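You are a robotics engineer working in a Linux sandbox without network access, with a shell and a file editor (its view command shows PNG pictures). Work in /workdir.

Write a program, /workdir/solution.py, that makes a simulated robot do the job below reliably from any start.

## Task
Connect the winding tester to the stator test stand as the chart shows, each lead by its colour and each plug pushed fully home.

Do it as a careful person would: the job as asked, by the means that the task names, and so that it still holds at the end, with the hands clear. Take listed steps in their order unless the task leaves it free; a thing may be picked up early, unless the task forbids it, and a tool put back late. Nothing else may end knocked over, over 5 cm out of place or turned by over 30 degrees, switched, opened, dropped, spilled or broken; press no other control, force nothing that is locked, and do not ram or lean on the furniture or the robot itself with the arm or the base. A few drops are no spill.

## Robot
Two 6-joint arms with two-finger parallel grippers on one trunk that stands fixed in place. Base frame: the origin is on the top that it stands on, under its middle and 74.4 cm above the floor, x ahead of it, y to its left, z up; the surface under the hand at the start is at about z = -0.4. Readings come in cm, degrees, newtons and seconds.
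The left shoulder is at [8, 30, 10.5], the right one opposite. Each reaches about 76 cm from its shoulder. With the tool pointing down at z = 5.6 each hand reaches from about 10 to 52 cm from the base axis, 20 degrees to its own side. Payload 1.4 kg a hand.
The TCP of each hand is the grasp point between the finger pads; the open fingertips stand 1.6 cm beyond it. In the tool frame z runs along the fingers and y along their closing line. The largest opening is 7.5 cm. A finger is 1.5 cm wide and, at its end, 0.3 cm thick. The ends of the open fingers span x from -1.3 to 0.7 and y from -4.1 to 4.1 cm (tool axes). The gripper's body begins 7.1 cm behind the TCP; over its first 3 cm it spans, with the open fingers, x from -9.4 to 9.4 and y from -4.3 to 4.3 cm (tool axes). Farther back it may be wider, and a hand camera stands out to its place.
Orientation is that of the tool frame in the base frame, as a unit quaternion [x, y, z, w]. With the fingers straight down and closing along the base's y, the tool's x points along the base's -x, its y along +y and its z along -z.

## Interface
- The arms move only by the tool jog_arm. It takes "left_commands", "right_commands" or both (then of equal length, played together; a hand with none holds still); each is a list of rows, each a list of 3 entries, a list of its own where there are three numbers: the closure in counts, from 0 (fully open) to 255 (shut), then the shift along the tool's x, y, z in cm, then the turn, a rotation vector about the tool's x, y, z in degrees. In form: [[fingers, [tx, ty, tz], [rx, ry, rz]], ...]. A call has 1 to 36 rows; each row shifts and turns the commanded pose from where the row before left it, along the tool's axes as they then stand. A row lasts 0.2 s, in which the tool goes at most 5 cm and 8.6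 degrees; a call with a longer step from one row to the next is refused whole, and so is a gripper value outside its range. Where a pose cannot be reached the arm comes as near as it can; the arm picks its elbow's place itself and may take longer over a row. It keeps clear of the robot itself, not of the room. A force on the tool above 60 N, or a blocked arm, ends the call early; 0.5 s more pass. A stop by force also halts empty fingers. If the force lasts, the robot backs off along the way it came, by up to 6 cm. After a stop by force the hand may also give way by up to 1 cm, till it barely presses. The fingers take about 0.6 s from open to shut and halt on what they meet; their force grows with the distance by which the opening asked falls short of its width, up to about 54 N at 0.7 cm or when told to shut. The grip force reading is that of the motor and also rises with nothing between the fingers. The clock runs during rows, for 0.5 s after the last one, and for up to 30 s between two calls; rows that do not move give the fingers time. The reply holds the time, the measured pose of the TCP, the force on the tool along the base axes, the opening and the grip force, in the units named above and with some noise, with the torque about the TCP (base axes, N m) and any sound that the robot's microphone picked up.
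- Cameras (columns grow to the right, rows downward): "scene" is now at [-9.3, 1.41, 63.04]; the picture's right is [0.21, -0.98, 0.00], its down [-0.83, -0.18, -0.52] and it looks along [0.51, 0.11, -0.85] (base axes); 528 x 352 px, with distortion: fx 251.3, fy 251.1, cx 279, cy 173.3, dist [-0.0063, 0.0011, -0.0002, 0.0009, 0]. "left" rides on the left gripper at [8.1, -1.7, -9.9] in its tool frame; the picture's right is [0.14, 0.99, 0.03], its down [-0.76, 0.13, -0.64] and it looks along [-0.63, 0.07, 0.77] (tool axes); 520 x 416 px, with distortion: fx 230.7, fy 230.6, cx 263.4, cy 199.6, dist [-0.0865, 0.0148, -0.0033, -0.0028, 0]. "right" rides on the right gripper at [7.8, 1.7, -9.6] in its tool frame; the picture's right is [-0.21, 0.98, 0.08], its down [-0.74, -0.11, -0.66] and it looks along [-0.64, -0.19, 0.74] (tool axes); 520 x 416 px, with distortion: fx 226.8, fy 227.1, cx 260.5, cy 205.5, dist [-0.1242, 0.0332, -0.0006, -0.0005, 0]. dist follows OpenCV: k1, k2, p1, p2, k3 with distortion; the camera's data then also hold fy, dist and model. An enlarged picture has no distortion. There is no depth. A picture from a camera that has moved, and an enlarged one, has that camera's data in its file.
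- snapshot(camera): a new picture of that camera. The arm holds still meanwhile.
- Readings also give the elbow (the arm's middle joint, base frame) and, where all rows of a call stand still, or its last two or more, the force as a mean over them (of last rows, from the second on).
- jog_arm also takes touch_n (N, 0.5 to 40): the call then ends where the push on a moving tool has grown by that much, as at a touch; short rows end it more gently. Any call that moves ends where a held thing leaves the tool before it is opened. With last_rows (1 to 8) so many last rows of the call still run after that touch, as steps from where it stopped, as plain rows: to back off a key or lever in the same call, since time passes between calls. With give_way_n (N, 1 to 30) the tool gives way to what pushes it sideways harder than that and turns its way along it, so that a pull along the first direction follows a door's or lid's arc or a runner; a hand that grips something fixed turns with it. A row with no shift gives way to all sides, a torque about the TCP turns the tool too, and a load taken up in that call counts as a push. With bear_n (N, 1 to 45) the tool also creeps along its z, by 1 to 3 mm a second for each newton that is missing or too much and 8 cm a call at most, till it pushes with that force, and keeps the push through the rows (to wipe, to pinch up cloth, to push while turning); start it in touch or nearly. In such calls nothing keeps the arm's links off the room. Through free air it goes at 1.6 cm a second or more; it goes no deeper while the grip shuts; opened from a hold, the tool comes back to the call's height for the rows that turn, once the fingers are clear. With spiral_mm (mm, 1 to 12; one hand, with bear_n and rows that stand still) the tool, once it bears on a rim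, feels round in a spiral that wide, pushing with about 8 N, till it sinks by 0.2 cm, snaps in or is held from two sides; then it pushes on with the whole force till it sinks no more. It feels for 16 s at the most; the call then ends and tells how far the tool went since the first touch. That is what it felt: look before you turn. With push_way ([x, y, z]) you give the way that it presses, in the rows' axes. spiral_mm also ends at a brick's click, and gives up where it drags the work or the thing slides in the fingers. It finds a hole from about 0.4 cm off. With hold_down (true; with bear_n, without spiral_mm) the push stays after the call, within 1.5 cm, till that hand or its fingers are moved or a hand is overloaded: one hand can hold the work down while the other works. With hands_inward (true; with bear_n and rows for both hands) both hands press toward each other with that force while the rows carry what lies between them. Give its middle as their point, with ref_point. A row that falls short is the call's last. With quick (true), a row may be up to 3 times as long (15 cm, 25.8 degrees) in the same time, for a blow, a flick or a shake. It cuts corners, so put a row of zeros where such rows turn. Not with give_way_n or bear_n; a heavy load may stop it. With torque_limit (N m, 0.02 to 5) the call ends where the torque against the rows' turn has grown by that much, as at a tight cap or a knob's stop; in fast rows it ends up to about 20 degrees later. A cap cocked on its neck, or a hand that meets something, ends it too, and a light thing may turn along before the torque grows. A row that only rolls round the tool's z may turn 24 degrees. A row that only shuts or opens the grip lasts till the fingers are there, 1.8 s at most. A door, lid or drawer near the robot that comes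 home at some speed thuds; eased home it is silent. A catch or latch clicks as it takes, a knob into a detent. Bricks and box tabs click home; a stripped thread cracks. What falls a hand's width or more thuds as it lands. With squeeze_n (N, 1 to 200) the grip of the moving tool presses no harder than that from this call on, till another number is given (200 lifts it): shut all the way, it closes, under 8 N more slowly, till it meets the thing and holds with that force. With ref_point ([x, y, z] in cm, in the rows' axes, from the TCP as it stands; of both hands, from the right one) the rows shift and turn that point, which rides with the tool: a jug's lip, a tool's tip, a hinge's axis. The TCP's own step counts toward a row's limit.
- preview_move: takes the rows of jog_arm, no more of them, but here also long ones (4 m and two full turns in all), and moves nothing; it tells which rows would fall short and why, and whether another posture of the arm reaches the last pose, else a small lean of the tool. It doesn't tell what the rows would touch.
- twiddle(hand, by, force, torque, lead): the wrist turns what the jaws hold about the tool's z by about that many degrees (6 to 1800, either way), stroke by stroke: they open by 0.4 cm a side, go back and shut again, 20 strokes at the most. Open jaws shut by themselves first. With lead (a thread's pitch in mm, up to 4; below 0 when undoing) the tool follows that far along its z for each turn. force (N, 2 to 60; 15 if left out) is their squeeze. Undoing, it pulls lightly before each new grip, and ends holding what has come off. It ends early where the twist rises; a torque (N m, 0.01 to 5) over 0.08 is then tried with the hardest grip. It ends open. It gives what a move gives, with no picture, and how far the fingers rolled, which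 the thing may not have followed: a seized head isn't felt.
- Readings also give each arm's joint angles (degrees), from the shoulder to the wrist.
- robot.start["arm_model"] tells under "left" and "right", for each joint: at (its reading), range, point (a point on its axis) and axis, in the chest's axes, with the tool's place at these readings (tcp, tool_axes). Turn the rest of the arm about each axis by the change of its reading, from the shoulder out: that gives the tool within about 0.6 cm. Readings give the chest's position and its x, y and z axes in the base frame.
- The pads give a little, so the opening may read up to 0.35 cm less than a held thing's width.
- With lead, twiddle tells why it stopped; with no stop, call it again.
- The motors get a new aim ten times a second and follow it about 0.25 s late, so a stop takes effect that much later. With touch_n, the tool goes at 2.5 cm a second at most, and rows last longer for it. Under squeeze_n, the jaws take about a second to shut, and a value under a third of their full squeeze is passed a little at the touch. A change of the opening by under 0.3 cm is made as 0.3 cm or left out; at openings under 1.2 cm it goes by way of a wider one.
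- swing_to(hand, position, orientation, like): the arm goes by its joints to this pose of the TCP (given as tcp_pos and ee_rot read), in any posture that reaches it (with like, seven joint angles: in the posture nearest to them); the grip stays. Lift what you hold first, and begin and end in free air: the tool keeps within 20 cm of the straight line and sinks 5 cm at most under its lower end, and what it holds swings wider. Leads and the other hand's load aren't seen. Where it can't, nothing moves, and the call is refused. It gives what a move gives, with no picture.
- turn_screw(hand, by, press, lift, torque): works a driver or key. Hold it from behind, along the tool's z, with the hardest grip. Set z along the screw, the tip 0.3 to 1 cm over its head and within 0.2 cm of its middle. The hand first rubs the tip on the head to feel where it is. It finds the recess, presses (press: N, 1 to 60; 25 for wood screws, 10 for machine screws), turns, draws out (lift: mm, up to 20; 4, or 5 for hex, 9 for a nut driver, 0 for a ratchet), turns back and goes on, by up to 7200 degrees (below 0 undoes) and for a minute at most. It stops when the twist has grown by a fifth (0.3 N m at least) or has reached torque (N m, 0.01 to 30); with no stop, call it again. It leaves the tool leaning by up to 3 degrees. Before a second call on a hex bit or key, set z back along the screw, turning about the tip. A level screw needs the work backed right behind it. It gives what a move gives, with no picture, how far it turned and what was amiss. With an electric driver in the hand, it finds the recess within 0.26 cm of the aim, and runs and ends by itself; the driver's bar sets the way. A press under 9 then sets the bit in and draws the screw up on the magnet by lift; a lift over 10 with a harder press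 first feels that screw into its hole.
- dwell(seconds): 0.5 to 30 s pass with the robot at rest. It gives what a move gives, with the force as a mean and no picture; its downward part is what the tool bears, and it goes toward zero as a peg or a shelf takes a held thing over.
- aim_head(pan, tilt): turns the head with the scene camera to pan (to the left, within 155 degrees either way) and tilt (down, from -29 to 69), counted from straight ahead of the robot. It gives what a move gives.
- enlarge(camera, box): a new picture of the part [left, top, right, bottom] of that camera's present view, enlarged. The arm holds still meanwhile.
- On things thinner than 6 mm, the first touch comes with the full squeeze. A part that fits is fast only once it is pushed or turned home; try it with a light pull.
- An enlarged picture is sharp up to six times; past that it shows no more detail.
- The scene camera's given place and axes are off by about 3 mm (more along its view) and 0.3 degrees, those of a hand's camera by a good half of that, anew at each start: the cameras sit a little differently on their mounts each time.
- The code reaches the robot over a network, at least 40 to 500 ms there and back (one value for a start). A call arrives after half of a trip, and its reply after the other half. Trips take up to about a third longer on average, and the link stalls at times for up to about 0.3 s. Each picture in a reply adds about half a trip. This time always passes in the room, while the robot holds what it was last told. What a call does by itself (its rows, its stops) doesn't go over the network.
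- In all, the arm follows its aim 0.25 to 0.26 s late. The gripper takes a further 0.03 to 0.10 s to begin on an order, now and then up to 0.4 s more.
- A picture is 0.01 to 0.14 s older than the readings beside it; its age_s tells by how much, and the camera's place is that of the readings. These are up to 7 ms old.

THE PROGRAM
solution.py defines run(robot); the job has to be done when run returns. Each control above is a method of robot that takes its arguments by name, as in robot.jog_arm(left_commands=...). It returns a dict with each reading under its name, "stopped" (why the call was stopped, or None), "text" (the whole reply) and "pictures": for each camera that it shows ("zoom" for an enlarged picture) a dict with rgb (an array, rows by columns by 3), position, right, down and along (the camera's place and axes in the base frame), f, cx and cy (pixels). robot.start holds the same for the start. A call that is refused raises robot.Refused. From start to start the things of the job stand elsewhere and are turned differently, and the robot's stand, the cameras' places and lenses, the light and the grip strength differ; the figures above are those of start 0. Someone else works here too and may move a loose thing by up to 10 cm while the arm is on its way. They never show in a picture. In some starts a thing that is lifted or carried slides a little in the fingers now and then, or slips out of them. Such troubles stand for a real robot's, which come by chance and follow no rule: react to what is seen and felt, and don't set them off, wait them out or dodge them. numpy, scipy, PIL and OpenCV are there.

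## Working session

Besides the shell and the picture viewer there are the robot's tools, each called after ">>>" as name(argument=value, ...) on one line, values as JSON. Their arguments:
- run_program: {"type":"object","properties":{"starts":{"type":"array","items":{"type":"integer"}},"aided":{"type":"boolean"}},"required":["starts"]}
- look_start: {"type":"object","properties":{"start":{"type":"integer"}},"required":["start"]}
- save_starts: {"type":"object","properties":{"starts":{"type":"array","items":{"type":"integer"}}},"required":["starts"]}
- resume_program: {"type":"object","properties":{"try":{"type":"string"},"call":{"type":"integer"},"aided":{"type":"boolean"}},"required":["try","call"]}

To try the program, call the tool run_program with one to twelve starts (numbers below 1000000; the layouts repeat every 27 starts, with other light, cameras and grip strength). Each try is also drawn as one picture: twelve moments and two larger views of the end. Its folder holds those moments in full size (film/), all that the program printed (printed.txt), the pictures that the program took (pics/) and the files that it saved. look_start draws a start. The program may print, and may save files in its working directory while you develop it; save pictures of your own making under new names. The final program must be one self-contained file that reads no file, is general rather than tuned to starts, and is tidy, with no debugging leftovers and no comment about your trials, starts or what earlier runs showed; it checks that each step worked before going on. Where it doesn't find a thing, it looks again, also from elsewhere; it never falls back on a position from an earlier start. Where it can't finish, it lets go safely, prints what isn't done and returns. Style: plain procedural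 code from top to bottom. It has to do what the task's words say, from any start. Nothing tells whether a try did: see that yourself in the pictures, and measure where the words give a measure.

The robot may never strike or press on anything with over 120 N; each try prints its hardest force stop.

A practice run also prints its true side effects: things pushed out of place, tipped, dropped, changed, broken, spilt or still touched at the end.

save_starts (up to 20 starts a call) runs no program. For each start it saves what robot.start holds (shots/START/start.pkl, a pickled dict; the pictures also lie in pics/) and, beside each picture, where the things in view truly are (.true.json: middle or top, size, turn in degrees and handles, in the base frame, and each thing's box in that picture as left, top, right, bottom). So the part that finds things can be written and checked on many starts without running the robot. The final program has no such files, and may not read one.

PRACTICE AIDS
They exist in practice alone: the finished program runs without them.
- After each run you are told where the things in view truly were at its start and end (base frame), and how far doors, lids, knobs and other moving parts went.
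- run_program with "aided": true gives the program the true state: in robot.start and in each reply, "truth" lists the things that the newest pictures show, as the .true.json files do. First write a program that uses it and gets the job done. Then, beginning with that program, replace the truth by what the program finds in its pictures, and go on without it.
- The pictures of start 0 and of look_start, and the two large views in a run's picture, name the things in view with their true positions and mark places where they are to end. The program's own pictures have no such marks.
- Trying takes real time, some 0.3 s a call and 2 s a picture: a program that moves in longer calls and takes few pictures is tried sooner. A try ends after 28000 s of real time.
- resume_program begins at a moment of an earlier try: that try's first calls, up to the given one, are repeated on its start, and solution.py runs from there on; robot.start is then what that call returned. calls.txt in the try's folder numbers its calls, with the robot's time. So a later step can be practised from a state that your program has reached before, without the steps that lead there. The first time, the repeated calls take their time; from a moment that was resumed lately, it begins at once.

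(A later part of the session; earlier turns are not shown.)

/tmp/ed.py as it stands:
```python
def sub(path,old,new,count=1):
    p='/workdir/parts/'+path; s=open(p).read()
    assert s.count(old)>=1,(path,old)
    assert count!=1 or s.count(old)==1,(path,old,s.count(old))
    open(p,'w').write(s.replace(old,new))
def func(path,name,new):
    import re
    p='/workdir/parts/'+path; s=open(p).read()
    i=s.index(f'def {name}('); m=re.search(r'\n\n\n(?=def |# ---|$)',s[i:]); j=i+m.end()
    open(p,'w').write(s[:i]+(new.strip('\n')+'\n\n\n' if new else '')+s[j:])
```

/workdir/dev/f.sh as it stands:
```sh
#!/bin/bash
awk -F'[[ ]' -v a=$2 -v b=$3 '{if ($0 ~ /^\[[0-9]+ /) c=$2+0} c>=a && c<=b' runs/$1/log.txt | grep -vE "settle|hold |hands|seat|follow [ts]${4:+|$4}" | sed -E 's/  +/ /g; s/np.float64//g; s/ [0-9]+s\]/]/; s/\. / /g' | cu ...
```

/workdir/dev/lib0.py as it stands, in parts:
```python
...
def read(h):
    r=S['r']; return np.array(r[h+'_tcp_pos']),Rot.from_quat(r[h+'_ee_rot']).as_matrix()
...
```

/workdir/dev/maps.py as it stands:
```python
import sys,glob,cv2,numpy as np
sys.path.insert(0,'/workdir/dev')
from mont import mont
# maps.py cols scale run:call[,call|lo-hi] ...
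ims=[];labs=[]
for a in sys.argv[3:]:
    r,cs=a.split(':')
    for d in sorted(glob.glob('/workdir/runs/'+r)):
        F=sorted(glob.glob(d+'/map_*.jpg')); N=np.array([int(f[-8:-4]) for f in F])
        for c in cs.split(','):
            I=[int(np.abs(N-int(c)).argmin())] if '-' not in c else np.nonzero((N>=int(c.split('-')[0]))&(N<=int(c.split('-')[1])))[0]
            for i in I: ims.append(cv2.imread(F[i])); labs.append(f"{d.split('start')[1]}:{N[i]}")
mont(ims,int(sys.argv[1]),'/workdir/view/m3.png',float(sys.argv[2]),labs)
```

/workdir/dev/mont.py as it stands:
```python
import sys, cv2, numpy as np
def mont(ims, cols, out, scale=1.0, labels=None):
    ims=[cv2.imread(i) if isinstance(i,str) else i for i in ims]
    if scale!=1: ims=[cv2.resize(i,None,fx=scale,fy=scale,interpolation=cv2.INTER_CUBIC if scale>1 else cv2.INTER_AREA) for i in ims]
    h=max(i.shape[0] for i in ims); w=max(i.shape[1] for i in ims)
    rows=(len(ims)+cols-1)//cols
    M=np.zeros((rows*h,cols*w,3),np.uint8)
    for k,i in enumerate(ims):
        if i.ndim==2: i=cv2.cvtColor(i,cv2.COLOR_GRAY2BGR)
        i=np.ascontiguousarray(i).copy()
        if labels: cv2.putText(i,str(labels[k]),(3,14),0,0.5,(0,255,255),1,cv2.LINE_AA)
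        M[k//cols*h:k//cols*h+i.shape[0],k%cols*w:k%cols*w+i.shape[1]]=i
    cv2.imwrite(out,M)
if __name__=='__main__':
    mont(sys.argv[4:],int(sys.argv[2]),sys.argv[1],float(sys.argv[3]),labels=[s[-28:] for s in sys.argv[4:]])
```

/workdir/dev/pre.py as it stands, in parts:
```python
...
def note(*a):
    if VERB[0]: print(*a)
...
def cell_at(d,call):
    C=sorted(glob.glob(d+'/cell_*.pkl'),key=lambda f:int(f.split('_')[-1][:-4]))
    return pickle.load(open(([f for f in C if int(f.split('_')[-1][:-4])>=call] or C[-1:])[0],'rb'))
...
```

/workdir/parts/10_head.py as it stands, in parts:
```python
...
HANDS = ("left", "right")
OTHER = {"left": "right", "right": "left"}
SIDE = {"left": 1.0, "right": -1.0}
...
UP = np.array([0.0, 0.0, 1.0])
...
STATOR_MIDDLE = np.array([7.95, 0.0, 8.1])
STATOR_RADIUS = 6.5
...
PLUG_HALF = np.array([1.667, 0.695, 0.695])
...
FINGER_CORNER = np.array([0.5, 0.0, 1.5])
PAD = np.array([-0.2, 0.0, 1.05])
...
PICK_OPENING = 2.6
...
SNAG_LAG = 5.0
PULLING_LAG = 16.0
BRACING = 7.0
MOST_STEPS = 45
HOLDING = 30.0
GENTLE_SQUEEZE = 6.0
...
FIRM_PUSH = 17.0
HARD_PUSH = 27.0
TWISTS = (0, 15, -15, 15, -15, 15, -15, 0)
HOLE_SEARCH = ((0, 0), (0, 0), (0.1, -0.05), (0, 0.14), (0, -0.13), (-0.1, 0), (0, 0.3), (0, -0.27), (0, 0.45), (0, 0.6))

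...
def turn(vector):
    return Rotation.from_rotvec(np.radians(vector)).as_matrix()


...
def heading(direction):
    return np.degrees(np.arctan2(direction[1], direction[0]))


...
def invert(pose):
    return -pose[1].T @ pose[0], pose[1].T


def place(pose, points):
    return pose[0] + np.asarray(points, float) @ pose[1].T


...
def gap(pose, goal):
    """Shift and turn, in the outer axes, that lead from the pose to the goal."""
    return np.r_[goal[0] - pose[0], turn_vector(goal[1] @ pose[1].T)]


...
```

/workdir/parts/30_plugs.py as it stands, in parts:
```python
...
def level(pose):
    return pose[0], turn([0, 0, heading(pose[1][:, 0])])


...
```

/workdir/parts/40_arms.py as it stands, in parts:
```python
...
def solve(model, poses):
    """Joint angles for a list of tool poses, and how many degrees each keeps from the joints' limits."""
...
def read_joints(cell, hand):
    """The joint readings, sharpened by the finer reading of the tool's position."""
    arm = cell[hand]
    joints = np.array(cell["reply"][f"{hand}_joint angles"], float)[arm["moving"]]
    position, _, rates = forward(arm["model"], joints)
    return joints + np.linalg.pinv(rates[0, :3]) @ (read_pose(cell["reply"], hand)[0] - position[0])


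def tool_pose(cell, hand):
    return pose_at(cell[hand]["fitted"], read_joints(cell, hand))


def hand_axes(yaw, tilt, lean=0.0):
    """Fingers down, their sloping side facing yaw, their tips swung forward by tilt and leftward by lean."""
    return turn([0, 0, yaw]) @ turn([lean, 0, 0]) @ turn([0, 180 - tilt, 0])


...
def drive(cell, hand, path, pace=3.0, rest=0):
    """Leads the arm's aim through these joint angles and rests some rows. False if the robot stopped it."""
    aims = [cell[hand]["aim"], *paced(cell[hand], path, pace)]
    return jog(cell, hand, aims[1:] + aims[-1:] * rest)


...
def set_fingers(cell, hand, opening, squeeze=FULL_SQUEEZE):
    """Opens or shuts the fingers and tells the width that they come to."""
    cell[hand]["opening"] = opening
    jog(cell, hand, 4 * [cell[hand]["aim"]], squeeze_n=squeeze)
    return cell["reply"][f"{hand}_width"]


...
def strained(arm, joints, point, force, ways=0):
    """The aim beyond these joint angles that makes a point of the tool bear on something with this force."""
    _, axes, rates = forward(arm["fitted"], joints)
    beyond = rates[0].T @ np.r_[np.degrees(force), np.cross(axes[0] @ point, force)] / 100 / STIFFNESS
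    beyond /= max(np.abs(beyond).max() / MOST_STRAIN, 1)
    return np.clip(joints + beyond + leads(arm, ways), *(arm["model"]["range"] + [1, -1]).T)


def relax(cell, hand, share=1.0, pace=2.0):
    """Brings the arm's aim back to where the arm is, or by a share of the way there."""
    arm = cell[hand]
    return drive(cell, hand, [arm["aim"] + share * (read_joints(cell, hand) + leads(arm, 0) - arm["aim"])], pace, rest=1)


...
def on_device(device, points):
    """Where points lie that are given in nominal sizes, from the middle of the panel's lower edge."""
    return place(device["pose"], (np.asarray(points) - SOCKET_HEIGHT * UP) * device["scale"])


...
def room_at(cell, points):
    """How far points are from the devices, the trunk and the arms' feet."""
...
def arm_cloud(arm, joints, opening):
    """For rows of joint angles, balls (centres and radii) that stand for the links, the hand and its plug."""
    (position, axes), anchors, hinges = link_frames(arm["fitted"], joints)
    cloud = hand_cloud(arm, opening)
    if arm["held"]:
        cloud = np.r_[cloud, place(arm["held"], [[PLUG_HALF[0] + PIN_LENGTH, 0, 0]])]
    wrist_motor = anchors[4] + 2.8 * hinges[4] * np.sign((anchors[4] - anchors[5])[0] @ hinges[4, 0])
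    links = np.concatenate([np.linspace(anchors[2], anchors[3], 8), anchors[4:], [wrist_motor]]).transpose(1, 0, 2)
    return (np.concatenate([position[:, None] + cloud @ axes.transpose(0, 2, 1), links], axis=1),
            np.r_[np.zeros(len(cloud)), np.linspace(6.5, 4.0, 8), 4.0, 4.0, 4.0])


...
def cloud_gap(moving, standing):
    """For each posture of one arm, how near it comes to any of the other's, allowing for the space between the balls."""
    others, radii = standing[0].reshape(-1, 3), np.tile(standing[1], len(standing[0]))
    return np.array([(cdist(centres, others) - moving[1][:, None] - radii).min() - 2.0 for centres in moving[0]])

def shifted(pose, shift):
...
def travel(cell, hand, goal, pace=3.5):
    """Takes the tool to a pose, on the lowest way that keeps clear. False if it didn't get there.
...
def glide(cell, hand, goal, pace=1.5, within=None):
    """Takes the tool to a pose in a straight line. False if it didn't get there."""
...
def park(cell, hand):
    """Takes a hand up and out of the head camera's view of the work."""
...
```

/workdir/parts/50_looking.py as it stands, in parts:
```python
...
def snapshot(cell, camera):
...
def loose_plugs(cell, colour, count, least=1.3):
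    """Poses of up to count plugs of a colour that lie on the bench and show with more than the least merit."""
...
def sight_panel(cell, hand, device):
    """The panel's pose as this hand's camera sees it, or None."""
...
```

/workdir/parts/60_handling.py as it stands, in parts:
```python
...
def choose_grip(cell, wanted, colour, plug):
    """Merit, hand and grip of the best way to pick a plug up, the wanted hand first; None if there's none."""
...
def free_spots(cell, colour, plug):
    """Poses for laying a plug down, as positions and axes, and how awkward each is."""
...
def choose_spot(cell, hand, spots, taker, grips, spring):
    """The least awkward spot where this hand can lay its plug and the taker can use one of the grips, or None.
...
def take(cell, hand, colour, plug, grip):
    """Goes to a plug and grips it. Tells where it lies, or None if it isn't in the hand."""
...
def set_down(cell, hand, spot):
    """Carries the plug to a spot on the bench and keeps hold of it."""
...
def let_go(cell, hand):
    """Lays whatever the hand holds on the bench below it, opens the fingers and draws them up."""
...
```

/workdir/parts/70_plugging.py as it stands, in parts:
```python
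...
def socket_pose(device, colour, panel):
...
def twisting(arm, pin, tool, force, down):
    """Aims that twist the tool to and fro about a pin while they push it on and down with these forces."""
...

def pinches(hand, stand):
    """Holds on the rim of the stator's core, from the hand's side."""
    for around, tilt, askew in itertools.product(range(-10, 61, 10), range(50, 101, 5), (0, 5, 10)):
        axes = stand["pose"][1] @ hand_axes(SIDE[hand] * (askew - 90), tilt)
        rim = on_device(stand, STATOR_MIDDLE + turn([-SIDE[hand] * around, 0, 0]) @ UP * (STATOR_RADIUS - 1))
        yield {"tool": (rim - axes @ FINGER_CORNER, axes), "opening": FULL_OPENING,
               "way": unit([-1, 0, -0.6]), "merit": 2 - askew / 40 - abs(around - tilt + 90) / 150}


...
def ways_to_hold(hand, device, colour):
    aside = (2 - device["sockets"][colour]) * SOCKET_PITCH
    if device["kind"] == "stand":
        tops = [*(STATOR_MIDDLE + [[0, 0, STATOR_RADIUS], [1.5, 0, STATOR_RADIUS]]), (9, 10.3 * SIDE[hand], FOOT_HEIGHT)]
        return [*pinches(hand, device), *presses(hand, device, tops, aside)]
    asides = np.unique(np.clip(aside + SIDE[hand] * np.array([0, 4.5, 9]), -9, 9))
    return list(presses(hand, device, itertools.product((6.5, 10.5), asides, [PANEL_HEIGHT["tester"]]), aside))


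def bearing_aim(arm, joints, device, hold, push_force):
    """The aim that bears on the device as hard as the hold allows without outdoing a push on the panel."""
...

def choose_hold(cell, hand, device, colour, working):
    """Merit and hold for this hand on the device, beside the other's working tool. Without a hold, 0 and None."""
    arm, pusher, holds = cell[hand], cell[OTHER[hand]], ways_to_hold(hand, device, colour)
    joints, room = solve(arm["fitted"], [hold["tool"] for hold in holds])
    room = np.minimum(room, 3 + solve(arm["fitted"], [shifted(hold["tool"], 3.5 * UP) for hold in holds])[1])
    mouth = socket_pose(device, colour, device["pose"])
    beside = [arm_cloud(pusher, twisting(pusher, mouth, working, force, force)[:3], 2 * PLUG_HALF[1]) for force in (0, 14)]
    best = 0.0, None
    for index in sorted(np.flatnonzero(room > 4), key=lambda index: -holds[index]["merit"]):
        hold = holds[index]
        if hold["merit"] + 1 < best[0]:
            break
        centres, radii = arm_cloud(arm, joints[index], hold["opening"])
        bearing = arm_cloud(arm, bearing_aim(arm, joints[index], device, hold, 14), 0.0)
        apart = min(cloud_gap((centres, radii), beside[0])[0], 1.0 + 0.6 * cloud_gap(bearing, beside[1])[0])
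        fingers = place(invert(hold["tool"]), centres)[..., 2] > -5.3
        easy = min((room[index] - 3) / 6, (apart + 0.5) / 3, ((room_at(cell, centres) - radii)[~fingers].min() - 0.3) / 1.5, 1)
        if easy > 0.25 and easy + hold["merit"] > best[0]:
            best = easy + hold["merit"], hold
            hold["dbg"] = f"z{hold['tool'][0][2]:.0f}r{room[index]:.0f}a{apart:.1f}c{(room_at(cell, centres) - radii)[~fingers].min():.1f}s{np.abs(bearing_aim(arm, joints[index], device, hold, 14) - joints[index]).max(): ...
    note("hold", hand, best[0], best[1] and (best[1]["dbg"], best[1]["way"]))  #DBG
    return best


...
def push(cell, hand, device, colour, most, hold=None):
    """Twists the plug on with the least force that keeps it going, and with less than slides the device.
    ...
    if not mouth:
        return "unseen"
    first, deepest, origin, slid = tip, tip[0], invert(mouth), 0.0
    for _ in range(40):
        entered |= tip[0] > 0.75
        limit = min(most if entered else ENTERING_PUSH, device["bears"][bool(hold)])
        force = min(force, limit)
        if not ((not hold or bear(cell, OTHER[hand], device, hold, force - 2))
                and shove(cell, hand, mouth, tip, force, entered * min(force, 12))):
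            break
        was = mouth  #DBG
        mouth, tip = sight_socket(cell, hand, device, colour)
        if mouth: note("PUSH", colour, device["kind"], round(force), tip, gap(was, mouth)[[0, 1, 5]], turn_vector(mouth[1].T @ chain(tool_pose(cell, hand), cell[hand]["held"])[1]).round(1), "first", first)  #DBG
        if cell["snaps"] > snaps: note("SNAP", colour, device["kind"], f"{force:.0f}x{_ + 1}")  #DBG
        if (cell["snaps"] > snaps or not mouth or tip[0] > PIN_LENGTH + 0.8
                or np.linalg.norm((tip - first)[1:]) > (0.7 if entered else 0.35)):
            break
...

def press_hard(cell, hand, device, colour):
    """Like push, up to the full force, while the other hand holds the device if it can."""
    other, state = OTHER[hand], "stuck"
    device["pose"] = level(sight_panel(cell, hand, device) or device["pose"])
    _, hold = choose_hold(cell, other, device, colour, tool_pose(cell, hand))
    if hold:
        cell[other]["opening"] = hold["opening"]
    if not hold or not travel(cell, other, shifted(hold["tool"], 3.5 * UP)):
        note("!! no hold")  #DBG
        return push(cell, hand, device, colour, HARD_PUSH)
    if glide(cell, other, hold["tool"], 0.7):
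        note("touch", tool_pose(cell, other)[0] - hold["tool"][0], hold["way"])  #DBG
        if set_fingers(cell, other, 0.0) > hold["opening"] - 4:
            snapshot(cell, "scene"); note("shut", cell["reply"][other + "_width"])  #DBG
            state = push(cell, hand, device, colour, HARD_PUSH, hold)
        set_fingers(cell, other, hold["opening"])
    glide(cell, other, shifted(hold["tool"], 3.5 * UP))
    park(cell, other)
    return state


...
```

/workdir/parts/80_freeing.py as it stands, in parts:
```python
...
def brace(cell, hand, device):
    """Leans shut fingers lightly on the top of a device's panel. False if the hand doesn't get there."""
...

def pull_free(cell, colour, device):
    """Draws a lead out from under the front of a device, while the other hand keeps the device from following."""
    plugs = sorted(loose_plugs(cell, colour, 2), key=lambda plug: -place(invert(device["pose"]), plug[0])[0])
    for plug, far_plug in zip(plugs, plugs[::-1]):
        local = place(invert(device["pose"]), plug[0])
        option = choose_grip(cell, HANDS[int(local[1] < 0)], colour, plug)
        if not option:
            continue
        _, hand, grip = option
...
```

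View /workdir/runs/036_start30/film.png

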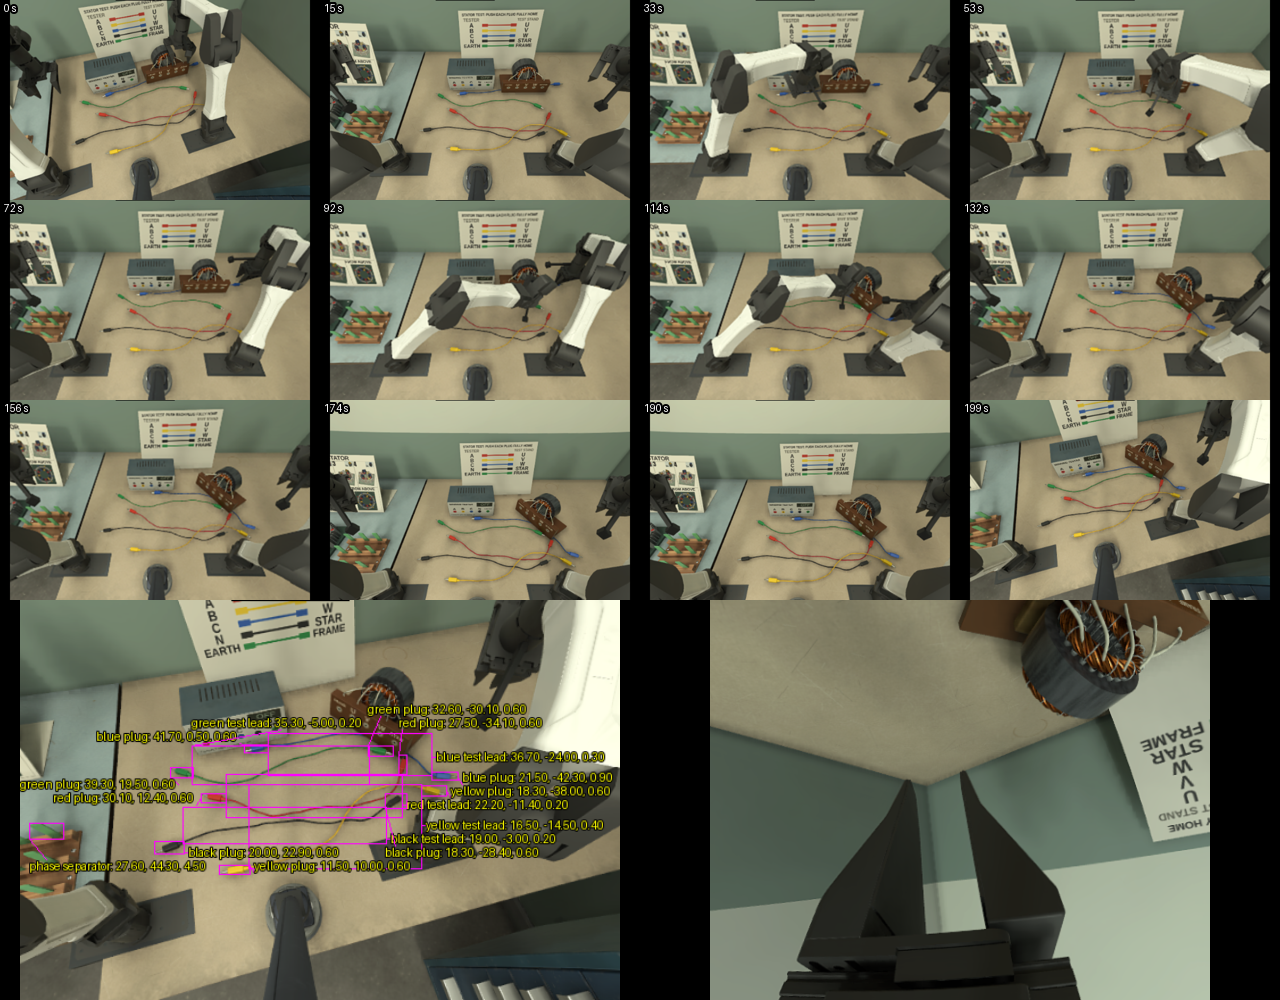

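```bash
cd /workdir; cat > /tmp/t17.py <<'EOF'
exec(open('/workdir/dev/pre.py').read())
VERB[0]=False
for d in ('runs/035_start30','runs/025_start3'):
    cell=cell_at(d,0); dev=cell['devices']['stand']; print(dev['pose'][0],heading(dev['pose'][1][:,0]),cell['devices']['tester']['pose'][0],cell['scale'])
    hand='left'; arm=cell[hand]; R=[]
    P=list(itertools.product(range(-20,41,10),range(20,101,5),(0,5,10),(0,)))
    tools=[]
    for around,tilt,askew,_ in P:
        axes = dev["pose"][1] @ hand_axes(SIDE[hand] * (askew - 90), tilt)
        rim = on_device(dev, STATOR_MIDDLE + turn([-SIDE[hand] * around, 0, 0]) @ UP * (STATOR_RADIUS - 1)); tools.append((rim-axes@FINGER_CORNER,axes))
    j,room=solve(arm['fitted'],tools)
    for p,t,q,r in zip(P,tools,j,room):
        if r>2 and p[0] in(0,20):
            c,ra=arm_cloud(arm,q,7.5); f=place(invert(t),c)[...,2]>-5.3
            R.append(f"{p[:3]} r{r:.0f} c{(room_at(cell,c)-ra)[~f].min():.1f}")
    print(' | '.join(R))
EOF
python3 /tmp/t17.py; dev/f.sh 036_start30 72 86 | grep "drive r" | cut -c1-150
```

```text
[ 42.03 -24.17   3.29] 0.5050957969124089 [43.85  3.9   3.27] 0.9857049924350698
(0, 70, 10) r11 c-0.0 | (0, 75, 0) r3 c-0.1 | (0, 75, 5) r17 c0.0 | (0, 75, 10) r25 c0.2 | (0, 80, 0) r19 c0.3 | (0, 80, 5) r27 c0.4 | (0, 80, 10) r34 c-0.0 | (0, 85, 0) r27 c0.5 | (0, 85, 5) r34 c0.5 | (0, 85, 10) r40 c0.1 | (0, 90, 0) r33 c0.6 | (0, 90, 5) r39 c0.5 | (0, 90, 10) r44 c-0.1 | (0, 95, 0) r35 c0.2 | (0, 95, 5) r42 c0.1 | (0, 95, 10) r45 c-0.4 | (0, 100, 0) r36 c-1.9 | (0, 100, 5) r36 c-1.3 | (0, 100, 10) r35 c-0.7 | (20, 65, 10) r5 c-1.3 | (20, 70, 5) r14 c-1.2 | (20, 70, 10) r23 c-0.9 | (20, 75, 0) r17 c-1.9 | (20, 75, 5) r27 c-1.8 | (20, 75, 10) r33 c-1.6 | (20, 80, 0) r28 c-1.5 | (20, 80, 5) r35 c-1.4 | (20, 80,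 10) r41 c-1.2 | (20, 85, 0) r35 c-1.0 | (20, 85, 5) r41 c-0.9 | (20, 85, 10) r46 c-0.7 | (20, 90, 0) r37 c-0.3 | (20, 90, 5) r43 c-0.2 | (20, 90, 10) r49 c-0.0 | (20, 95, 0) r37 c0.4 | (20, 95, 5) r43 c0.5 | (20, 95, 10) r42 c0.3 | (20, 100, 0) r34 c-2.3 | (20, 100, 5) r33 c-1.5 | (20, 100, 10) r32 c-0.3
[ 41.46 -24.12   3.28] -0.4216772793566628 [44.06  3.28  3.28] 0.984930859241129
(0, 70, 10) r11 c-0.3 | (0, 75, 0) r3 c-0.5 | (0, 75, 5) r17 c-0.4 | (0, 75, 10) r25 c-0.3 | (0, 80, 0) r19 c-0.0 | (0, 80, 5) r28 c-0.0 | (0, 80, 10) r34 c0.1 | (0, 85, 0) r28 c0.5 | (0, 85, 5) r35 c0.5 | (0, 85, 10) r41 c0.3 | (0, 90, 0) r33 c0.6 | (0, 90, 5) r40 c0.6 | (0, 90, 10) r45 c0.2 | (0, 95, 0) r36 c0.4 | (0, 95, 5) r43 c0.4 | (0, 95, 10) r46 c0.1 | (0, 100, 0) r37 c-1.8 | (0, 100, 5) r37 c-1.0 | (0, 100, 10) r36 c-0.5 | (20, 65, 10) r5 c-1.5 | (20, 70, 5) r14 c-1.3 | (20, 70, 10) r23 c-1.1 | (20, 75, 0) r18 c-2.1 | (20, 75, 5) r27 c-2.1 | (20, 75, 10) r34 c-2.1 | (20, 80, 0) r28 c-1.9 | (20, 80, 5) r36 c-1.9 | (20, 80, 10) r41 c-1.7 | (20, 85, 0) r35 c-1.4 | (20, 85, 5) r42 c-1.3 | (20, 85, 10) r47 c-1.2 | (20, 90, 0) r36 c-0.7 | (20, 90, 5) r42 c-0.7 | (20, 90, 10) r48 c-0.5 | (20, 95, 0) r36 c0.1 | (20, 95, 5) r42 c0.1 | (20, 95, 10) r42 c0.2 | (20, 100, 0) r34 c-2.1 | (20, 100, 5) r33 c-1.2 | (20, 100, 10) r32 c-0.3
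[73] drive r 3 q [-23 37 78 63 90 62.] lead [-0.56 -1.19 1.38 0.08 0.43 -1.07] tcp [45.47, -42.99, 2.6] F [7.0, -1.5, 1.4] w 1.25
[74] drive r 3 q [-25 31 88 59 89 60.] lead [-1.22 -1.76 1.35 0.56 2.33 -1.56] tcp [42.7, -42.54, 2.83] F [9.1, 0.6, -0.5] w 1.25
[75] drive r 3 q [-27 25 96 56 86 58.] lead [-1.91 -2.04 1.26 1.83 4.91 -2.51] tcp [40.37, -42.16, 3.31] F [10.7, 3.0, -2.0] w 1.25
[76] drive r 1 q [-28 23 99 55 86 57.] lead [-2.2 -1.88 0.99 2.55 5.42 -2.97] tcp [39.59, -42.09, 3.47] F [11.0, 2.8, -2.4] w 1.25
[77] drive r 2 q [-28 23 99 55 84 58.] lead [-0.15 -0.33 -0.68 0.91 1.14 -0.11] tcp [39.84, -41.73, 3.49] F [-0.9, 2.2, -2.7] w 1.25
[78] drive r 2 q [-27 22 94 60 84 58.] lead [-0.87 -2.39 -1.75 3.51 1.84 -0.41] tcp [40.38, -41.27, 5.87] F [1.4, 2.6, -8.8] w 1.25
[79] drive r 2 q [-31 15 99 62 84 56.] lead [-1.01 -2.58 1.21 2.03 2.62 -1.98] tcp [36.83, -42.47, 7.86] F [8.5, 1.7, -4.2] w 1.25
[80] drive r 2 q [-35 7 108 62 85 52.] lead [-1.11 -2.35 0.69 2.39 3.34 -2.14] tcp [32.19, -42.65, 8.14] F [9.3, 0.9, -4.3] w 1.25
[81] drive r 2 q [-40 -1 116 62 86 49.] lead [-1.31 -1.77 0.49 3.26 4.11 -2.69] tcp [27.92, -42.38, 8.19] F [8.4, 1.0, -4.6] w 1.25
[82] drive r 2 q [-45 -10 125 61 87 45.] lead [-0.8 -1.04 0.53 3.95 4.61 -2.64] tcp [23.56, -41.87, 7.77] F [9.6, 0.5, -4.2] w 1.25
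[83] drive r 1 q [-45 -10 125 61 87 45.] lead [-0.45 -0.38 -0.06 3.46 4.03 -1.92] tcp [23.57, -41.88, 7.75] F [6.5, 1.0, -4.1] w 1.25
[84] drive r 4 q [-45 -9 128 58 88 44.] lead [-0.13 0.87 0.46 -0.62 1.02 -0.58] tcp [22.98, -41.86, 5.91] F [0.9, 1.4, 2.3] w 1.25
[85] drive r 4 q [-45 -6 134 51 90 43.] lead [-0.22 0.73 1.23 -1.06 1.82 -0.95] tcp [22.03, -41.86, 2.61] F [2.6, 1.1, 4.8] w 1.25
[86] drive r 2 q [-45 -7 134 51 90 43.] lead [-0.15 0.41 0.01 -0.16 0.26 -0.1 ] tcp [22.11, -41.74, 2.66] F [-1.0, 0.8, 0.8] w 1.25
```

```bash
cd /workdir; python3 dev/maps.py 2 0.55 036_start30:52 025_start3:52; grep -n "shut" runs/035_start*/log.txt | head
```

```text
runs/035_start28/log.txt:609:[494 921s] shut 0.00
runs/035_start28/log.txt:787:[631 1178s] shut 0.00
runs/035_start28/log.txt:974:[777 1501s] shut 0.00
runs/035_start28/log.txt:1490:[1138 2370s] shut 0.00
runs/035_start28/log.txt:1688:[1275 2665s] shut 0.00
runs/035_start32/log.txt:674:[523 891s] shut 4.59
runs/035_start32/log.txt:826:[660 1139s] shut 4.59
runs/035_start32/log.txt:1037:[818 1557s] shut 4.59
runs/035_start32/log.txt:1136:[893 1695s] shut 4.59
runs/035_start36/log.txt:1488:[1095 1796s] shut 0.00
```

View /workdir/view/m3.png

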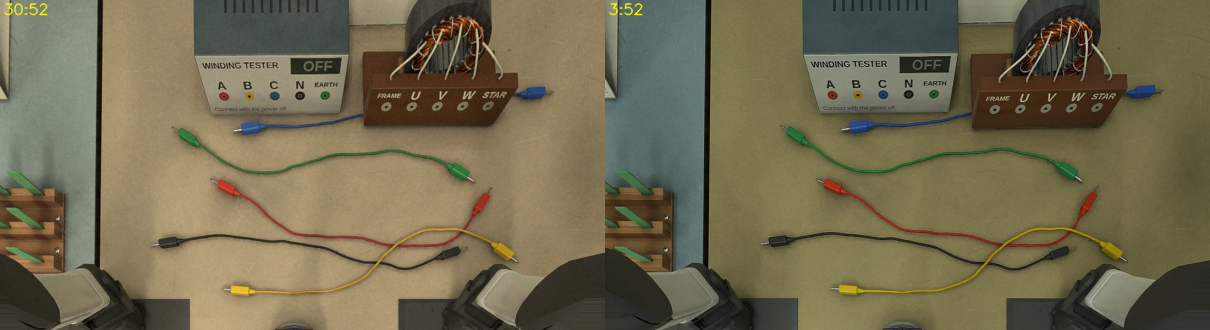

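```bash
cd /workdir; cat > /tmp/e37.py <<'EOF'
exec(open('/workdir/dev/ed.py').read())
sub('40_arms.py','8), 4.0, 4.0, 4.0])','8), 4.0, 4.0, 4.4])')
sub('70_plugging.py','''def pinches(hand, stand):
    """Holds on the rim of the stator's core, from the hand's side."""
    for around, tilt, askew in itertools.product(range(-10, 61, 10), range''','''def pinches(hand, stand, arounds):
    """Holds on the rim of the stator's core, so many degrees from its top toward the hand's side."""
    for around, tilt, askew in itertools.product(arounds, range''')
sub('70_plugging.py','*pinches(hand, device),','*pinches(hand, device, range(-10, 61, 10)),')
func('70_plugging.py','choose_hold','''
def best_hold(cell, hand, device, holds, beside):
    """Merit and hold of the best one that keeps clear of the other arm, at ease and strained. Else 0 and None."""
    arm = cell[hand]
    joints, room = solve(arm["fitted"], [hold["tool"] for hold in holds])
    room = np.minimum(room, 3 + solve(arm["fitted"], [shifted(hold["tool"], 3.5 * UP) for hold in holds])[1])
    best = 0.0, None
    for index in sorted(np.flatnonzero(room > 4), key=lambda index: -holds[index]["merit"]):
        hold = holds[index]
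        if hold["merit"] + 1 < best[0]:
            break
        centres, radii = arm_cloud(arm, joints[index], hold["opening"])
        bearing = arm_cloud(arm, bearing_aim(arm, joints[index], device, hold, 14), 0.0)
        apart = min(cloud_gap((centres, radii), beside[0])[0], 1.0 + 0.6 * cloud_gap(bearing, beside[-1])[0])
        fingers = place(invert(hold["tool"]), centres)[..., 2] > -5.3
        easy = min((room[index] - 3) / 6, (apart + 0.5) / 3, (room_at(cell, centres) - radii)[~fingers].min() / 1.6, 1)
        if easy > 0.25 and easy + hold["merit"] > best[0]:
            best = easy + hold["merit"], hold
            hold["dbg"] = f"z{hold['tool'][0][2]:.0f}r{room[index]:.0f}a{apart:.1f}c{(room_at(cell, centres) - radii)[~fingers].min():.1f}s{np.abs(bearing_aim(arm, joints[index], device, hold, 14) - joints[index]).max():.0f}", joints[index].round()  #DBG
    note("hold", hand, best[0], best[1] and (best[1]["dbg"], best[1]["way"]))  #DBG
    return best


def choose_hold(cell, hand, device, colour, working):
    """Merit and hold for this hand on the device, while the other's tool works at the socket of this colour."""
    pusher, mouth = cell[OTHER[hand]], socket_pose(device, colour, device["pose"])
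    beside = [arm_cloud(pusher, twisting(pusher, mouth, working, force, down)[:3], 2 * PLUG_HALF[1])
              for force, down in ((0, 0), (FIRM_PUSH, BEARING_DOWN))]
    return best_hold(cell, hand, device, ways_to_hold(hand, device, colour), beside)


def take_hold(cell, hand, hold):
    """Brings the fingers to a hold on a device and shuts them. False if they don't have it."""
    cell[hand]["opening"] = hold["opening"]
    return (travel(cell, hand, shifted(hold["tool"], 3.5 * UP)) and glide(cell, hand, hold["tool"], 0.7)
            and set_fingers(cell, hand, 0.0) > hold["opening"] - 4)


def leave_hold(cell, hand, hold):
    set_fingers(cell, hand, hold["opening"])
    glide(cell, hand, shifted(tool_pose(cell, hand), 3.5 * UP))
    park(cell, hand)
''')
func('70_plugging.py','press_hard','''
def press_hard(cell, hand, device, colour):
    """Like push, up to the full force, while the other hand holds the device if it can."""
    device["pose"] = level(sight_panel(cell, hand, device) or device["pose"])
    _, hold = choose_hold(cell, OTHER[hand], device, colour, tool_pose(cell, hand))
    held = hold and take_hold(cell, OTHER[hand], hold) and hold
    note("touch" if held else "!! no hold", hold and (tool_pose(cell, OTHER[hand])[0] - hold["tool"][0], hold["way"])); snapshot(cell, "scene")  #DBG
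    state = push(cell, hand, device, colour, HARD_PUSH, held)
    if hold:
        leave_hold(cell, OTHER[hand], hold)
    return state
''')
sub('70_plugging.py','entered * min(force, 12)','entered * min(force, BEARING_DOWN)')
sub('10_head.py','HARD_PUSH = 27.0\n','HARD_PUSH = 27.0\nBEARING_DOWN = 12.0\n')
sub('10_head.py','BRACING = 7.0\n','BRACING = 7.0\nHEAVING = 14.0\n')
func('80_freeing.py','pull_free','''
def heave(cell, hand):
    """Pulls up on the gripped stator till the stand rises a little, or as hard as the hand may."""
    arm, tool = cell[hand], tool_pose(cell, hand)
    joints = solve(arm["fitted"], [shifted(tool, 0.8 * UP)])[0][0]
    for force in np.arange(4, HEAVING + 1):
        lifting = drive(cell, hand, [strained(arm, joints, PAD, force * UP)], 0.6, rest=2)
        note("heave", force, gap(tool, tool_pose(cell, hand)))  #DBG
        if not lifting or tool_pose(cell, hand)[0][2] > tool[0][2] + 0.9:
            break


def draw_out(cell, hand, device, spot):
    """Pulls the gripped plug away from the device and lays it on the spot."""
    tool = tool_pose(cell, hand)
    ahead, aside, _ = place(invert(device["pose"]), tool[0])
    cell[hand]["most_lag"] = PULLING_LAG
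    if glide(cell, hand, shifted(tool, device["pose"][1] @ [min(-5 - ahead, 0), np.sign(aside), 1.5])):
        set_down(cell, hand, spot)
    cell[hand]["most_lag"] = SNAG_LAG
    relax(cell, hand)
    snapshot(cell, "scene")  #DBG
    let_go(cell, hand)


def pull_free(cell, colour, device):
    """Draws a lead out from under the front of a device. The other hand lifts the device, or keeps it from following."""
    plugs = sorted(loose_plugs(cell, colour, 2), key=lambda plug: -place(invert(device["pose"]), plug[0])[0])
    for plug, far_plug in zip(plugs, plugs[::-1]):
        option = choose_grip(cell, HANDS[int(place(invert(device["pose"]), plug[0])[1] < 0)], colour, plug)
        if option:
            break
    else:
        return
    _, hand, grip = option
    other, spot = OTHER[hand], None
    note("== FREE", colour, hand)  #DBG
    if take(cell, hand, colour, plug, grip):
        positions, axes, cost = free_spots(cell, colour, plug)
        short = np.linalg.norm(plug[0] - far_plug[0]) + 3 - np.linalg.norm(positions - far_plug[0], axis=1)
        behind = place(invert(device["pose"]), positions)[:, 0] + 13
        spots = positions, axes, cost + 0.5 * np.maximum(short, 0) + np.maximum(behind, 0)
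        spot = choose_spot(cell, hand, spots, hand, [grip], 0)
    if not spot:
        let_go(cell, hand)
        return
    beside = [arm_cloud(cell[hand], read_joints(cell, hand), PICK_OPENING)]
    hold = device["kind"] == "stand" and best_hold(cell, other, device, list(pinches(other, device, (-10, 0, 10))), beside)[1]
    if hold:
        if take_hold(cell, other, hold):
            heave(cell, other)
        draw_out(cell, hand, device, spot)
        drive(cell, other, solve(cell[other]["fitted"], [hold["tool"]])[0], 0.3, rest=2)
        relax(cell, other)
        leave_hold(cell, other, hold)
    else:
        braced = brace(cell, other, device)
        note("!! braced", braced)  #DBG
        draw_out(cell, hand, device, spot)
        if braced:
            relax(cell, other, pace=0.4)
            glide(cell, other, shifted(tool_pose(cell, other), -5 * device["pose"][1][:, 0]))
''')
EOF
python3 /tmp/e37.py && python3 dev/build.py 'MAXR[0]=0'
```

```text
['MAXR[0]=0'] 2126 lines
```

>>> run_program(starts=[30])

```text
start 30: the program ran to its end; ended at 305 s after 233 calls; force stops 0; side effects: none; picture: runs/037_start30/film.png
truly, at the start (base frame, cm): red test lead middle [22.2, -11.5, 0.2]; red plug middle [30.1, 12.4, 0.6], turned 171.0 degrees; red plug middle [27.6, -33.9, 0.6], turned 180.0 degrees; yellow test lead middle [16.5, -14.5, 0.4]; yellow plug middle [11.5, 10.0, 0.6], turned 7.0 degrees; blue test lead middle [43.9, -17.8, 0.2]; blue plug middle [40.7, 8.2, 0.6], turned 134.0 degrees; blue plug middle [47.2, -43.8, 0.6], turned 89.0 degrees; black test lead middle [19.0, -3.0, 0.2]; black plug middle [20.0, 22.9, 0.6], turned 151.0 degrees; black plug middle [18.3, -28.4, 0.6], turned -154.0 degrees; green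 test lead middle [35.3, -5.0, 0.2]; green plug middle [39.3, 19.5, 0.6], turned 52.0 degrees; green plug middle [32.6, -30.1, 0.6], turned -40.0 degrees; stator test stand middle [48.1, -24.2, 7.3], turned -89.0 degrees; phase separator middle [27.6, 44.3, 4.5], turned -91.0 degrees
truly, at the end (base frame, cm): red test lead middle [21.4, -11.0, 0.2]; red plug middle [30.2, 12.5, 0.6], turned -178.0 degrees; red plug middle [25.7, -34.1, 0.6], turned 157.0 degrees; yellow test lead middle [16.3, -14.3, 0.4]; yellow plug middle [11.5, 10.1, 0.6], turned -18.0 degrees; yellow plug middle [17.9, -38.1, 0.6], turned -117.0 degrees; blue test lead middle [31.6, -24.1, 0.9]; blue plug middle [42.9, -2.1, 0.6], turned 0.0 degrees; blue plug middle [18.8, -41.5, 1.0], turned -110.0 degrees; black test lead middle [19.0, -3.0, 0.2]; black plug middle [20.0, 22.9, 0.6], turned 158.0 degrees; black plug middle [18.3, -28.4, 0.6], turned -156.0 degrees; green test lead middle [35.2, -5.0, 0.2]; green plug middle [39.3, 19.5, 0.6], turned 83.0 degrees; green plug middle [31.2, -29.7, 0.7], turned 53.0 degrees; phase separator middle [27.6, 44.3, 4.5], turned -91.0 degrees
Not done: the red lead is not home in the tester.
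Not done: the red lead is not home in the stand.
Not done: the yellow lead is not home in the tester.
Not done: the yellow lead is not home in the stand.
Not done: the blue lead is not home in the tester.
Not done: the blue lead is not home in the stand.
Not done: the black lead is not home in the tester.
Not done: the black lead is not home in the stand.
Not done: the green lead is not home in the tester.
Not done: the green lead is not home in the stand.
```

```bash
cd /workdir; python3 dev/sum.py 037; grep -E "heave|follow|hold " runs/037_start30/log.txt | cut -c1-90; ls runs/037_start30 | grep map
```

```text
## 30 [0/10 t:0.0,0.0,0 s:-7.2,-4.3,-24] | 55 FREE blue right | 109 FREE blue right <125:braced True> | 164 FREE blue right TF0.00@174 <216:meet the robot's body; short by 1.4 > END 233 302s
[45 60s] follow tester (0, 0) [43.84  3.9   0.55] {'calls': 45, 'pics': 24, 'marks': 60, '
[46 60s] follow stand (0, 0) [ 42.02 -24.17   0.53] {'calls': 46, 'pics': 25, 'marks': 17,
[67 85s] hold left 2.36 (('z13r32a5.4c0.6s15', array([ 40.,  60.,  57., -27.,  40.,   1.])
[96 134s] follow tester (0, 0) [43.84  3.9   0.55] {'calls': 96, 'pics': 38, 'marks': 60, 
[100 134s] follow stand (-5, 0) [ 36.25 -24.95 -34.49] {'calls': 100, 'pics': 42, 'marks':
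[120 161s] hold left 0.00 None
[151 212s] follow tester (0, 0) [43.84  3.9   0.54] {'calls': 151, 'pics': 55, 'marks': 60
[152 212s] follow stand (0, 0) [ 34.83 -28.49 -23.08] {'calls': 152, 'pics': 56, 'marks': 
[179 245s] follow tester (0, 0) [43.84  3.9   0.55] {'calls': 179, 'pics': 72, 'marks': 60
[180 245s] follow stand (0, 0) [ 34.83 -28.5  -23.08] {'calls': 180, 'pics': 73, 'marks': 
[226 302s] follow tester (0, 0) [43.85  3.9   0.57] {'calls': 226, 'pics': 102, 'marks': 5
[227 302s] follow stand (0, 0) [ 34.84 -28.5  -23.12] {'calls': 227, 'pics': 103, 'marks':
map_0052.jpg
map_0106.jpg
map_0158.jpg
map_0186.jpg
map_0233.jpg
```

```bash
cd /workdir; dev/f.sh 037_start30 67 72 | cut -c1-150; sed -n 67,72p runs/037_start30/calls.txt | cut -c1-100; grep -n snapshot runs/037_start30/calls.txt | sed -n 11,14p | cut -c1-60
```

```text
[67] drive r 4 q [-22 40 72 66 91 63.] lead [ 0.05 0.26 0.85 -0.13 0.01 0 ] tcp [47.13, -42.47, 2.68] F [1.5, -0.8, 0.8] w 1.25
[67] spot [ 22 -42 0.13] -90.00 2.64 1.00
[67] travel left -0.01 7 12.38 [ 49.86 -22.6 16.89]
[68] drive l 32 q [ 40 57 52 -20 40 2.] lead [ 0.04 0.09 1.23 -1.11 -0.05 -0.14] tcp [49.41, -23.11, 18.2] F [3.8, -3.2, 1.6] w 7.50
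[69] drive l 10 q [ 40 58 56 -26 40 2.] lead [-0.02 1.51 1.61 -1.47 -0.25 -0.36] tcp [49.42, -23.23, 15.65] F [0.7, -1.5, 3.3] w 7.50
[70] drive l 4 q [ 40 59 56 -26 40 2.] lead [-0.01 1.43 1.65 -1.45 -0.28 -0.35] tcp [49.45, -23.23, 15.59] F [-1.9, 1.5, 3.0] w 0.00
[71] drive r 3 q [-23 36 79 62 91 62.] lead [-0.46 -1.06 1.08 0.43 0.29 -1.29] tcp [45.56, -42.87, 2.78] F [6.5, -2.1, 2.1] w 1.25
[72] drive r 3 q [-25 30 89 59 89 60.] lead [-0.96 -1.48 0.95 0.41 2.26 -1.76] tcp [42.38, -42.4, 3.06] F [7.7, 0.7, 0.3] w 1.25
67 84.7 s jog_arm
68 92.0 s jog_arm
69 94.7 s jog_arm
70 96.5 s jog_arm
71 97.7 s jog_arm
72 99.0 s jog_arm
39:39 50.2 s snapshot
41:41 52.8 s snapshot
43:43 55.9 s snapshot
85:85 112.0 s snapshot
```

```bash
cd /workdir; cat > /tmp/e38.py <<'EOF'
exec(open('/workdir/dev/ed.py').read())
func('70_plugging.py','take_hold','''
def take_hold(cell, hand, hold):
    """Brings the fingers to a hold on a device and shuts them, lower down if they miss. False if they don't have it."""
    cell[hand]["opening"] = hold["opening"]
    for lower in (0.0, 0.5, 1.0) if travel(cell, hand, shifted(hold["tool"], 3.5 * UP)) else ():
        if not glide(cell, hand, shifted(hold["tool"], -lower * UP), 0.7, within=hold["opening"] and 0.2):
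            break
        note("pinch", tool_pose(cell, hand)[0] - hold["tool"][0])  #DBG
        if set_fingers(cell, hand, 0.0) > hold["opening"] - 4:
            return True
        set_fingers(cell, hand, hold["opening"])
    return False
''')
sub('80_freeing.py','''        if take_hold(cell, other, hold):
            heave(cell, other)
        draw_out(cell, hand, device, spot)
        drive(cell, other, solve(cell[other]["fitted"], [hold["tool"]])[0], 0.3, rest=2)
        relax(cell, other)
        leave_hold(cell, other, hold)
''','''        if take_hold(cell, other, hold):
            resting = read_joints(cell, other)
            heave(cell, other)
            draw_out(cell, hand, device, spot)
            drive(cell, other, [resting], 0.3, rest=2)
        let_go(cell, hand)
        leave_hold(cell, other, hold)
''')
sub('80_freeing.py','''    snapshot(cell, "scene")  #DBG
    let_go(cell, hand)
''','''    snapshot(cell, "scene")  #DBG
''')
sub('80_freeing.py','''        draw_out(cell, hand, device, spot)
        if braced:''','''        draw_out(cell, hand, device, spot)
        let_go(cell, hand)
        if braced:''')
EOF
python3 /tmp/e38.py && python3 dev/build.py 'MAXR[0]=0' 'print=lambda *a:None'
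```

```text
['MAXR[0]=0', 'print=lambda *a:None'] 2134 lines
```

>>> run_program(starts=[30])

```text
start 30: the program ran to its end; ended at 310 s after 221 calls; force stops 0; side effects: none; picture: runs/038_start30/film.png
truly, at the start (base frame, cm): red test lead middle [22.2, -11.5, 0.2]; red plug middle [30.1, 12.4, 0.6], turned 171.0 degrees; red plug middle [27.6, -33.9, 0.6], turned 180.0 degrees; yellow test lead middle [16.5, -14.5, 0.4]; yellow plug middle [11.5, 10.0, 0.6], turned 7.0 degrees; blue test lead middle [43.9, -17.8, 0.2]; blue plug middle [40.7, 8.2, 0.6], turned 134.0 degrees; blue plug middle [47.2, -43.8, 0.6], turned 89.0 degrees; black test lead middle [19.0, -3.0, 0.2]; black plug middle [20.0, 22.9, 0.6], turned 151.0 degrees; black plug middle [18.3, -28.4, 0.6], turned -154.0 degrees; green test lead middle [35.3, -5.0, 0.2]; green plug middle [39.3, 19.5, 0.6], turned 52.0 degrees; green plug middle [32.6, -30.1, 0.6], turned -40.0 degrees; stator test stand middle [48.1, -24.2, 7.3], turned -89.0 degrees; phase separator middle [27.6, 44.3, 4.5], turned -91.0 degrees
truly, at the end (base frame, cm): red test lead middle [22.2, -11.4, 0.2]; red plug middle [30.1, 12.4, 0.6], turned 177.0 degrees; red plug middle [27.6, -34.0, 0.6], turned -168.0 degrees; yellow test lead middle [16.5, -14.5, 0.4]; yellow plug middle [11.5, 10.0, 0.6], turned 8.0 degrees; yellow plug middle [18.3, -38.0, 0.6], turned -125.0 degrees; blue test lead middle [24.2, -11.7, 0.4]; blue plug middle [25.3, 14.2, 0.6], turned -130.0 degrees; blue plug middle [23.4, -37.8, 0.7], turned -93.0 degrees; black test lead middle [19.0, -3.0, 0.2]; black plug middle [20.0, 22.9, 0.6], turned 154.0 degrees; black plug middle [18.3, -28.4, 0.6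], turned -157.0 degrees; green test lead middle [35.3, -5.0, 0.2]; green plug middle [39.3, 19.5, 0.6], turned 69.0 degrees; green plug middle [32.6, -30.1, 0.6], turned -41.0 degrees; phase separator middle [27.6, 44.3, 4.5], turned -91.0 degrees
```

```bash
cd /workdir; python3 dev/sum.py 038; grep -E "heave|follow s|pinch" runs/038_start30/log.txt | cut -c1-70; ls runs/038_start30 | grep map
```

```text
## 30 [0/10 t:-0.0,0.0,0 s:-0.7,1.2,-11] | 55 FREE blue right | 118 FREE blue left END 221 308s
[46 60s] follow stand (0, 0) [ 42.03 -24.17   0.51] {'calls': 46, 'pic
[71 98s] pinch [-0.08 -0.05  0.4 ]
[73 103s] heave 4.00 [ 0.01 -0.03  0.32 -0.26 -0.32 -0.  ]
[74 104s] heave 5.00 [ 0.03 -0.03  0.37 -0.31 -0.29  0.05]
[75 106s] heave 6.00 [ 0.02 -0.04  0.43 -0.35 -0.42 -0.01]
[76 107s] heave 7.00 [ 0.06 -0.01  0.47 -0.38 -0.37  0.05]
[77 109s] heave 8.00 [ 0.02 -0.01  0.52 -0.39 -0.46 -0.04]
[78 110s] heave 9.00 [ 0.03 -0.02  0.56 -0.47 -0.46 -0.01]
[79 112s] heave 10.00 [ 0.05 -0.03  0.61 -0.5  -0.49  0.03]
[80 113s] heave 11.00 [ 0.04 -0.06  0.68 -0.55 -0.57  0.06]
[81 114s] heave 12.00 [ 0.1  -0.04  0.72 -0.63 -0.68  0.14]
[82 116s] heave 13.00 [ 0.07 -0.07  0.76 -0.66 -0.81  0.09]
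[83 117s] heave 14.00 [ 0.12 -0.02  0.79 -0.67 -0.81  0.11]
[109 163s] follow stand (0, 0) [ 41.99 -24.18  -0.22] {'calls': 109, '
[134 200s] pinch [-0.07  0.01 -0.23]
[136 204s] heave 4.00 [-0.13 -0.03  0.09 -0.11  0.38 -0.07]
[137 205s] heave 5.00 [-0.09 -0.02  0.16 -0.43  0.39  0.18]
[138 206s] heave 6.00 [-0.08 -0.06  0.18 -0.42  0.35  0.12]
[139 207s] heave 7.00 [-0.06 -0.    0.21 -0.44  0.27  0.16]
[140 209s] heave 8.00 [-0.11 -0.04  0.21 -0.32  0.3   0.15]
[141 210s] heave 9.00 [-0.22 -0.07  0.24 -0.47 -0.01  0.54]
[142 211s] heave 10.00 [-0.21 -0.05  0.26 -0.48 -0.04  0.52]
[143 212s] heave 11.00 [-0.18 -0.07  0.31 -0.41 -0.15  0.47]
[144 214s] heave 12.00 [-0.16 -0.11  0.34 -0.42 -0.2   0.38]
[145 215s] heave 13.00 [-0.21 -0.05  0.35 -0.44 -0.38  0.61]
[146 216s] heave 14.00 [-0.17 -0.08  0.39 -0.37 -0.5   0.51]
[169 254s] follow stand (0, 0) [ 41.26 -22.95 -10.19] {'calls': 169, '
[215 308s] follow stand (0, 0) [ 41.3  -22.97 -10.28] {'calls': 215, '
map_0052.jpg
map_0115.jpg
map_0175.jpg
map_0221.jpg
```

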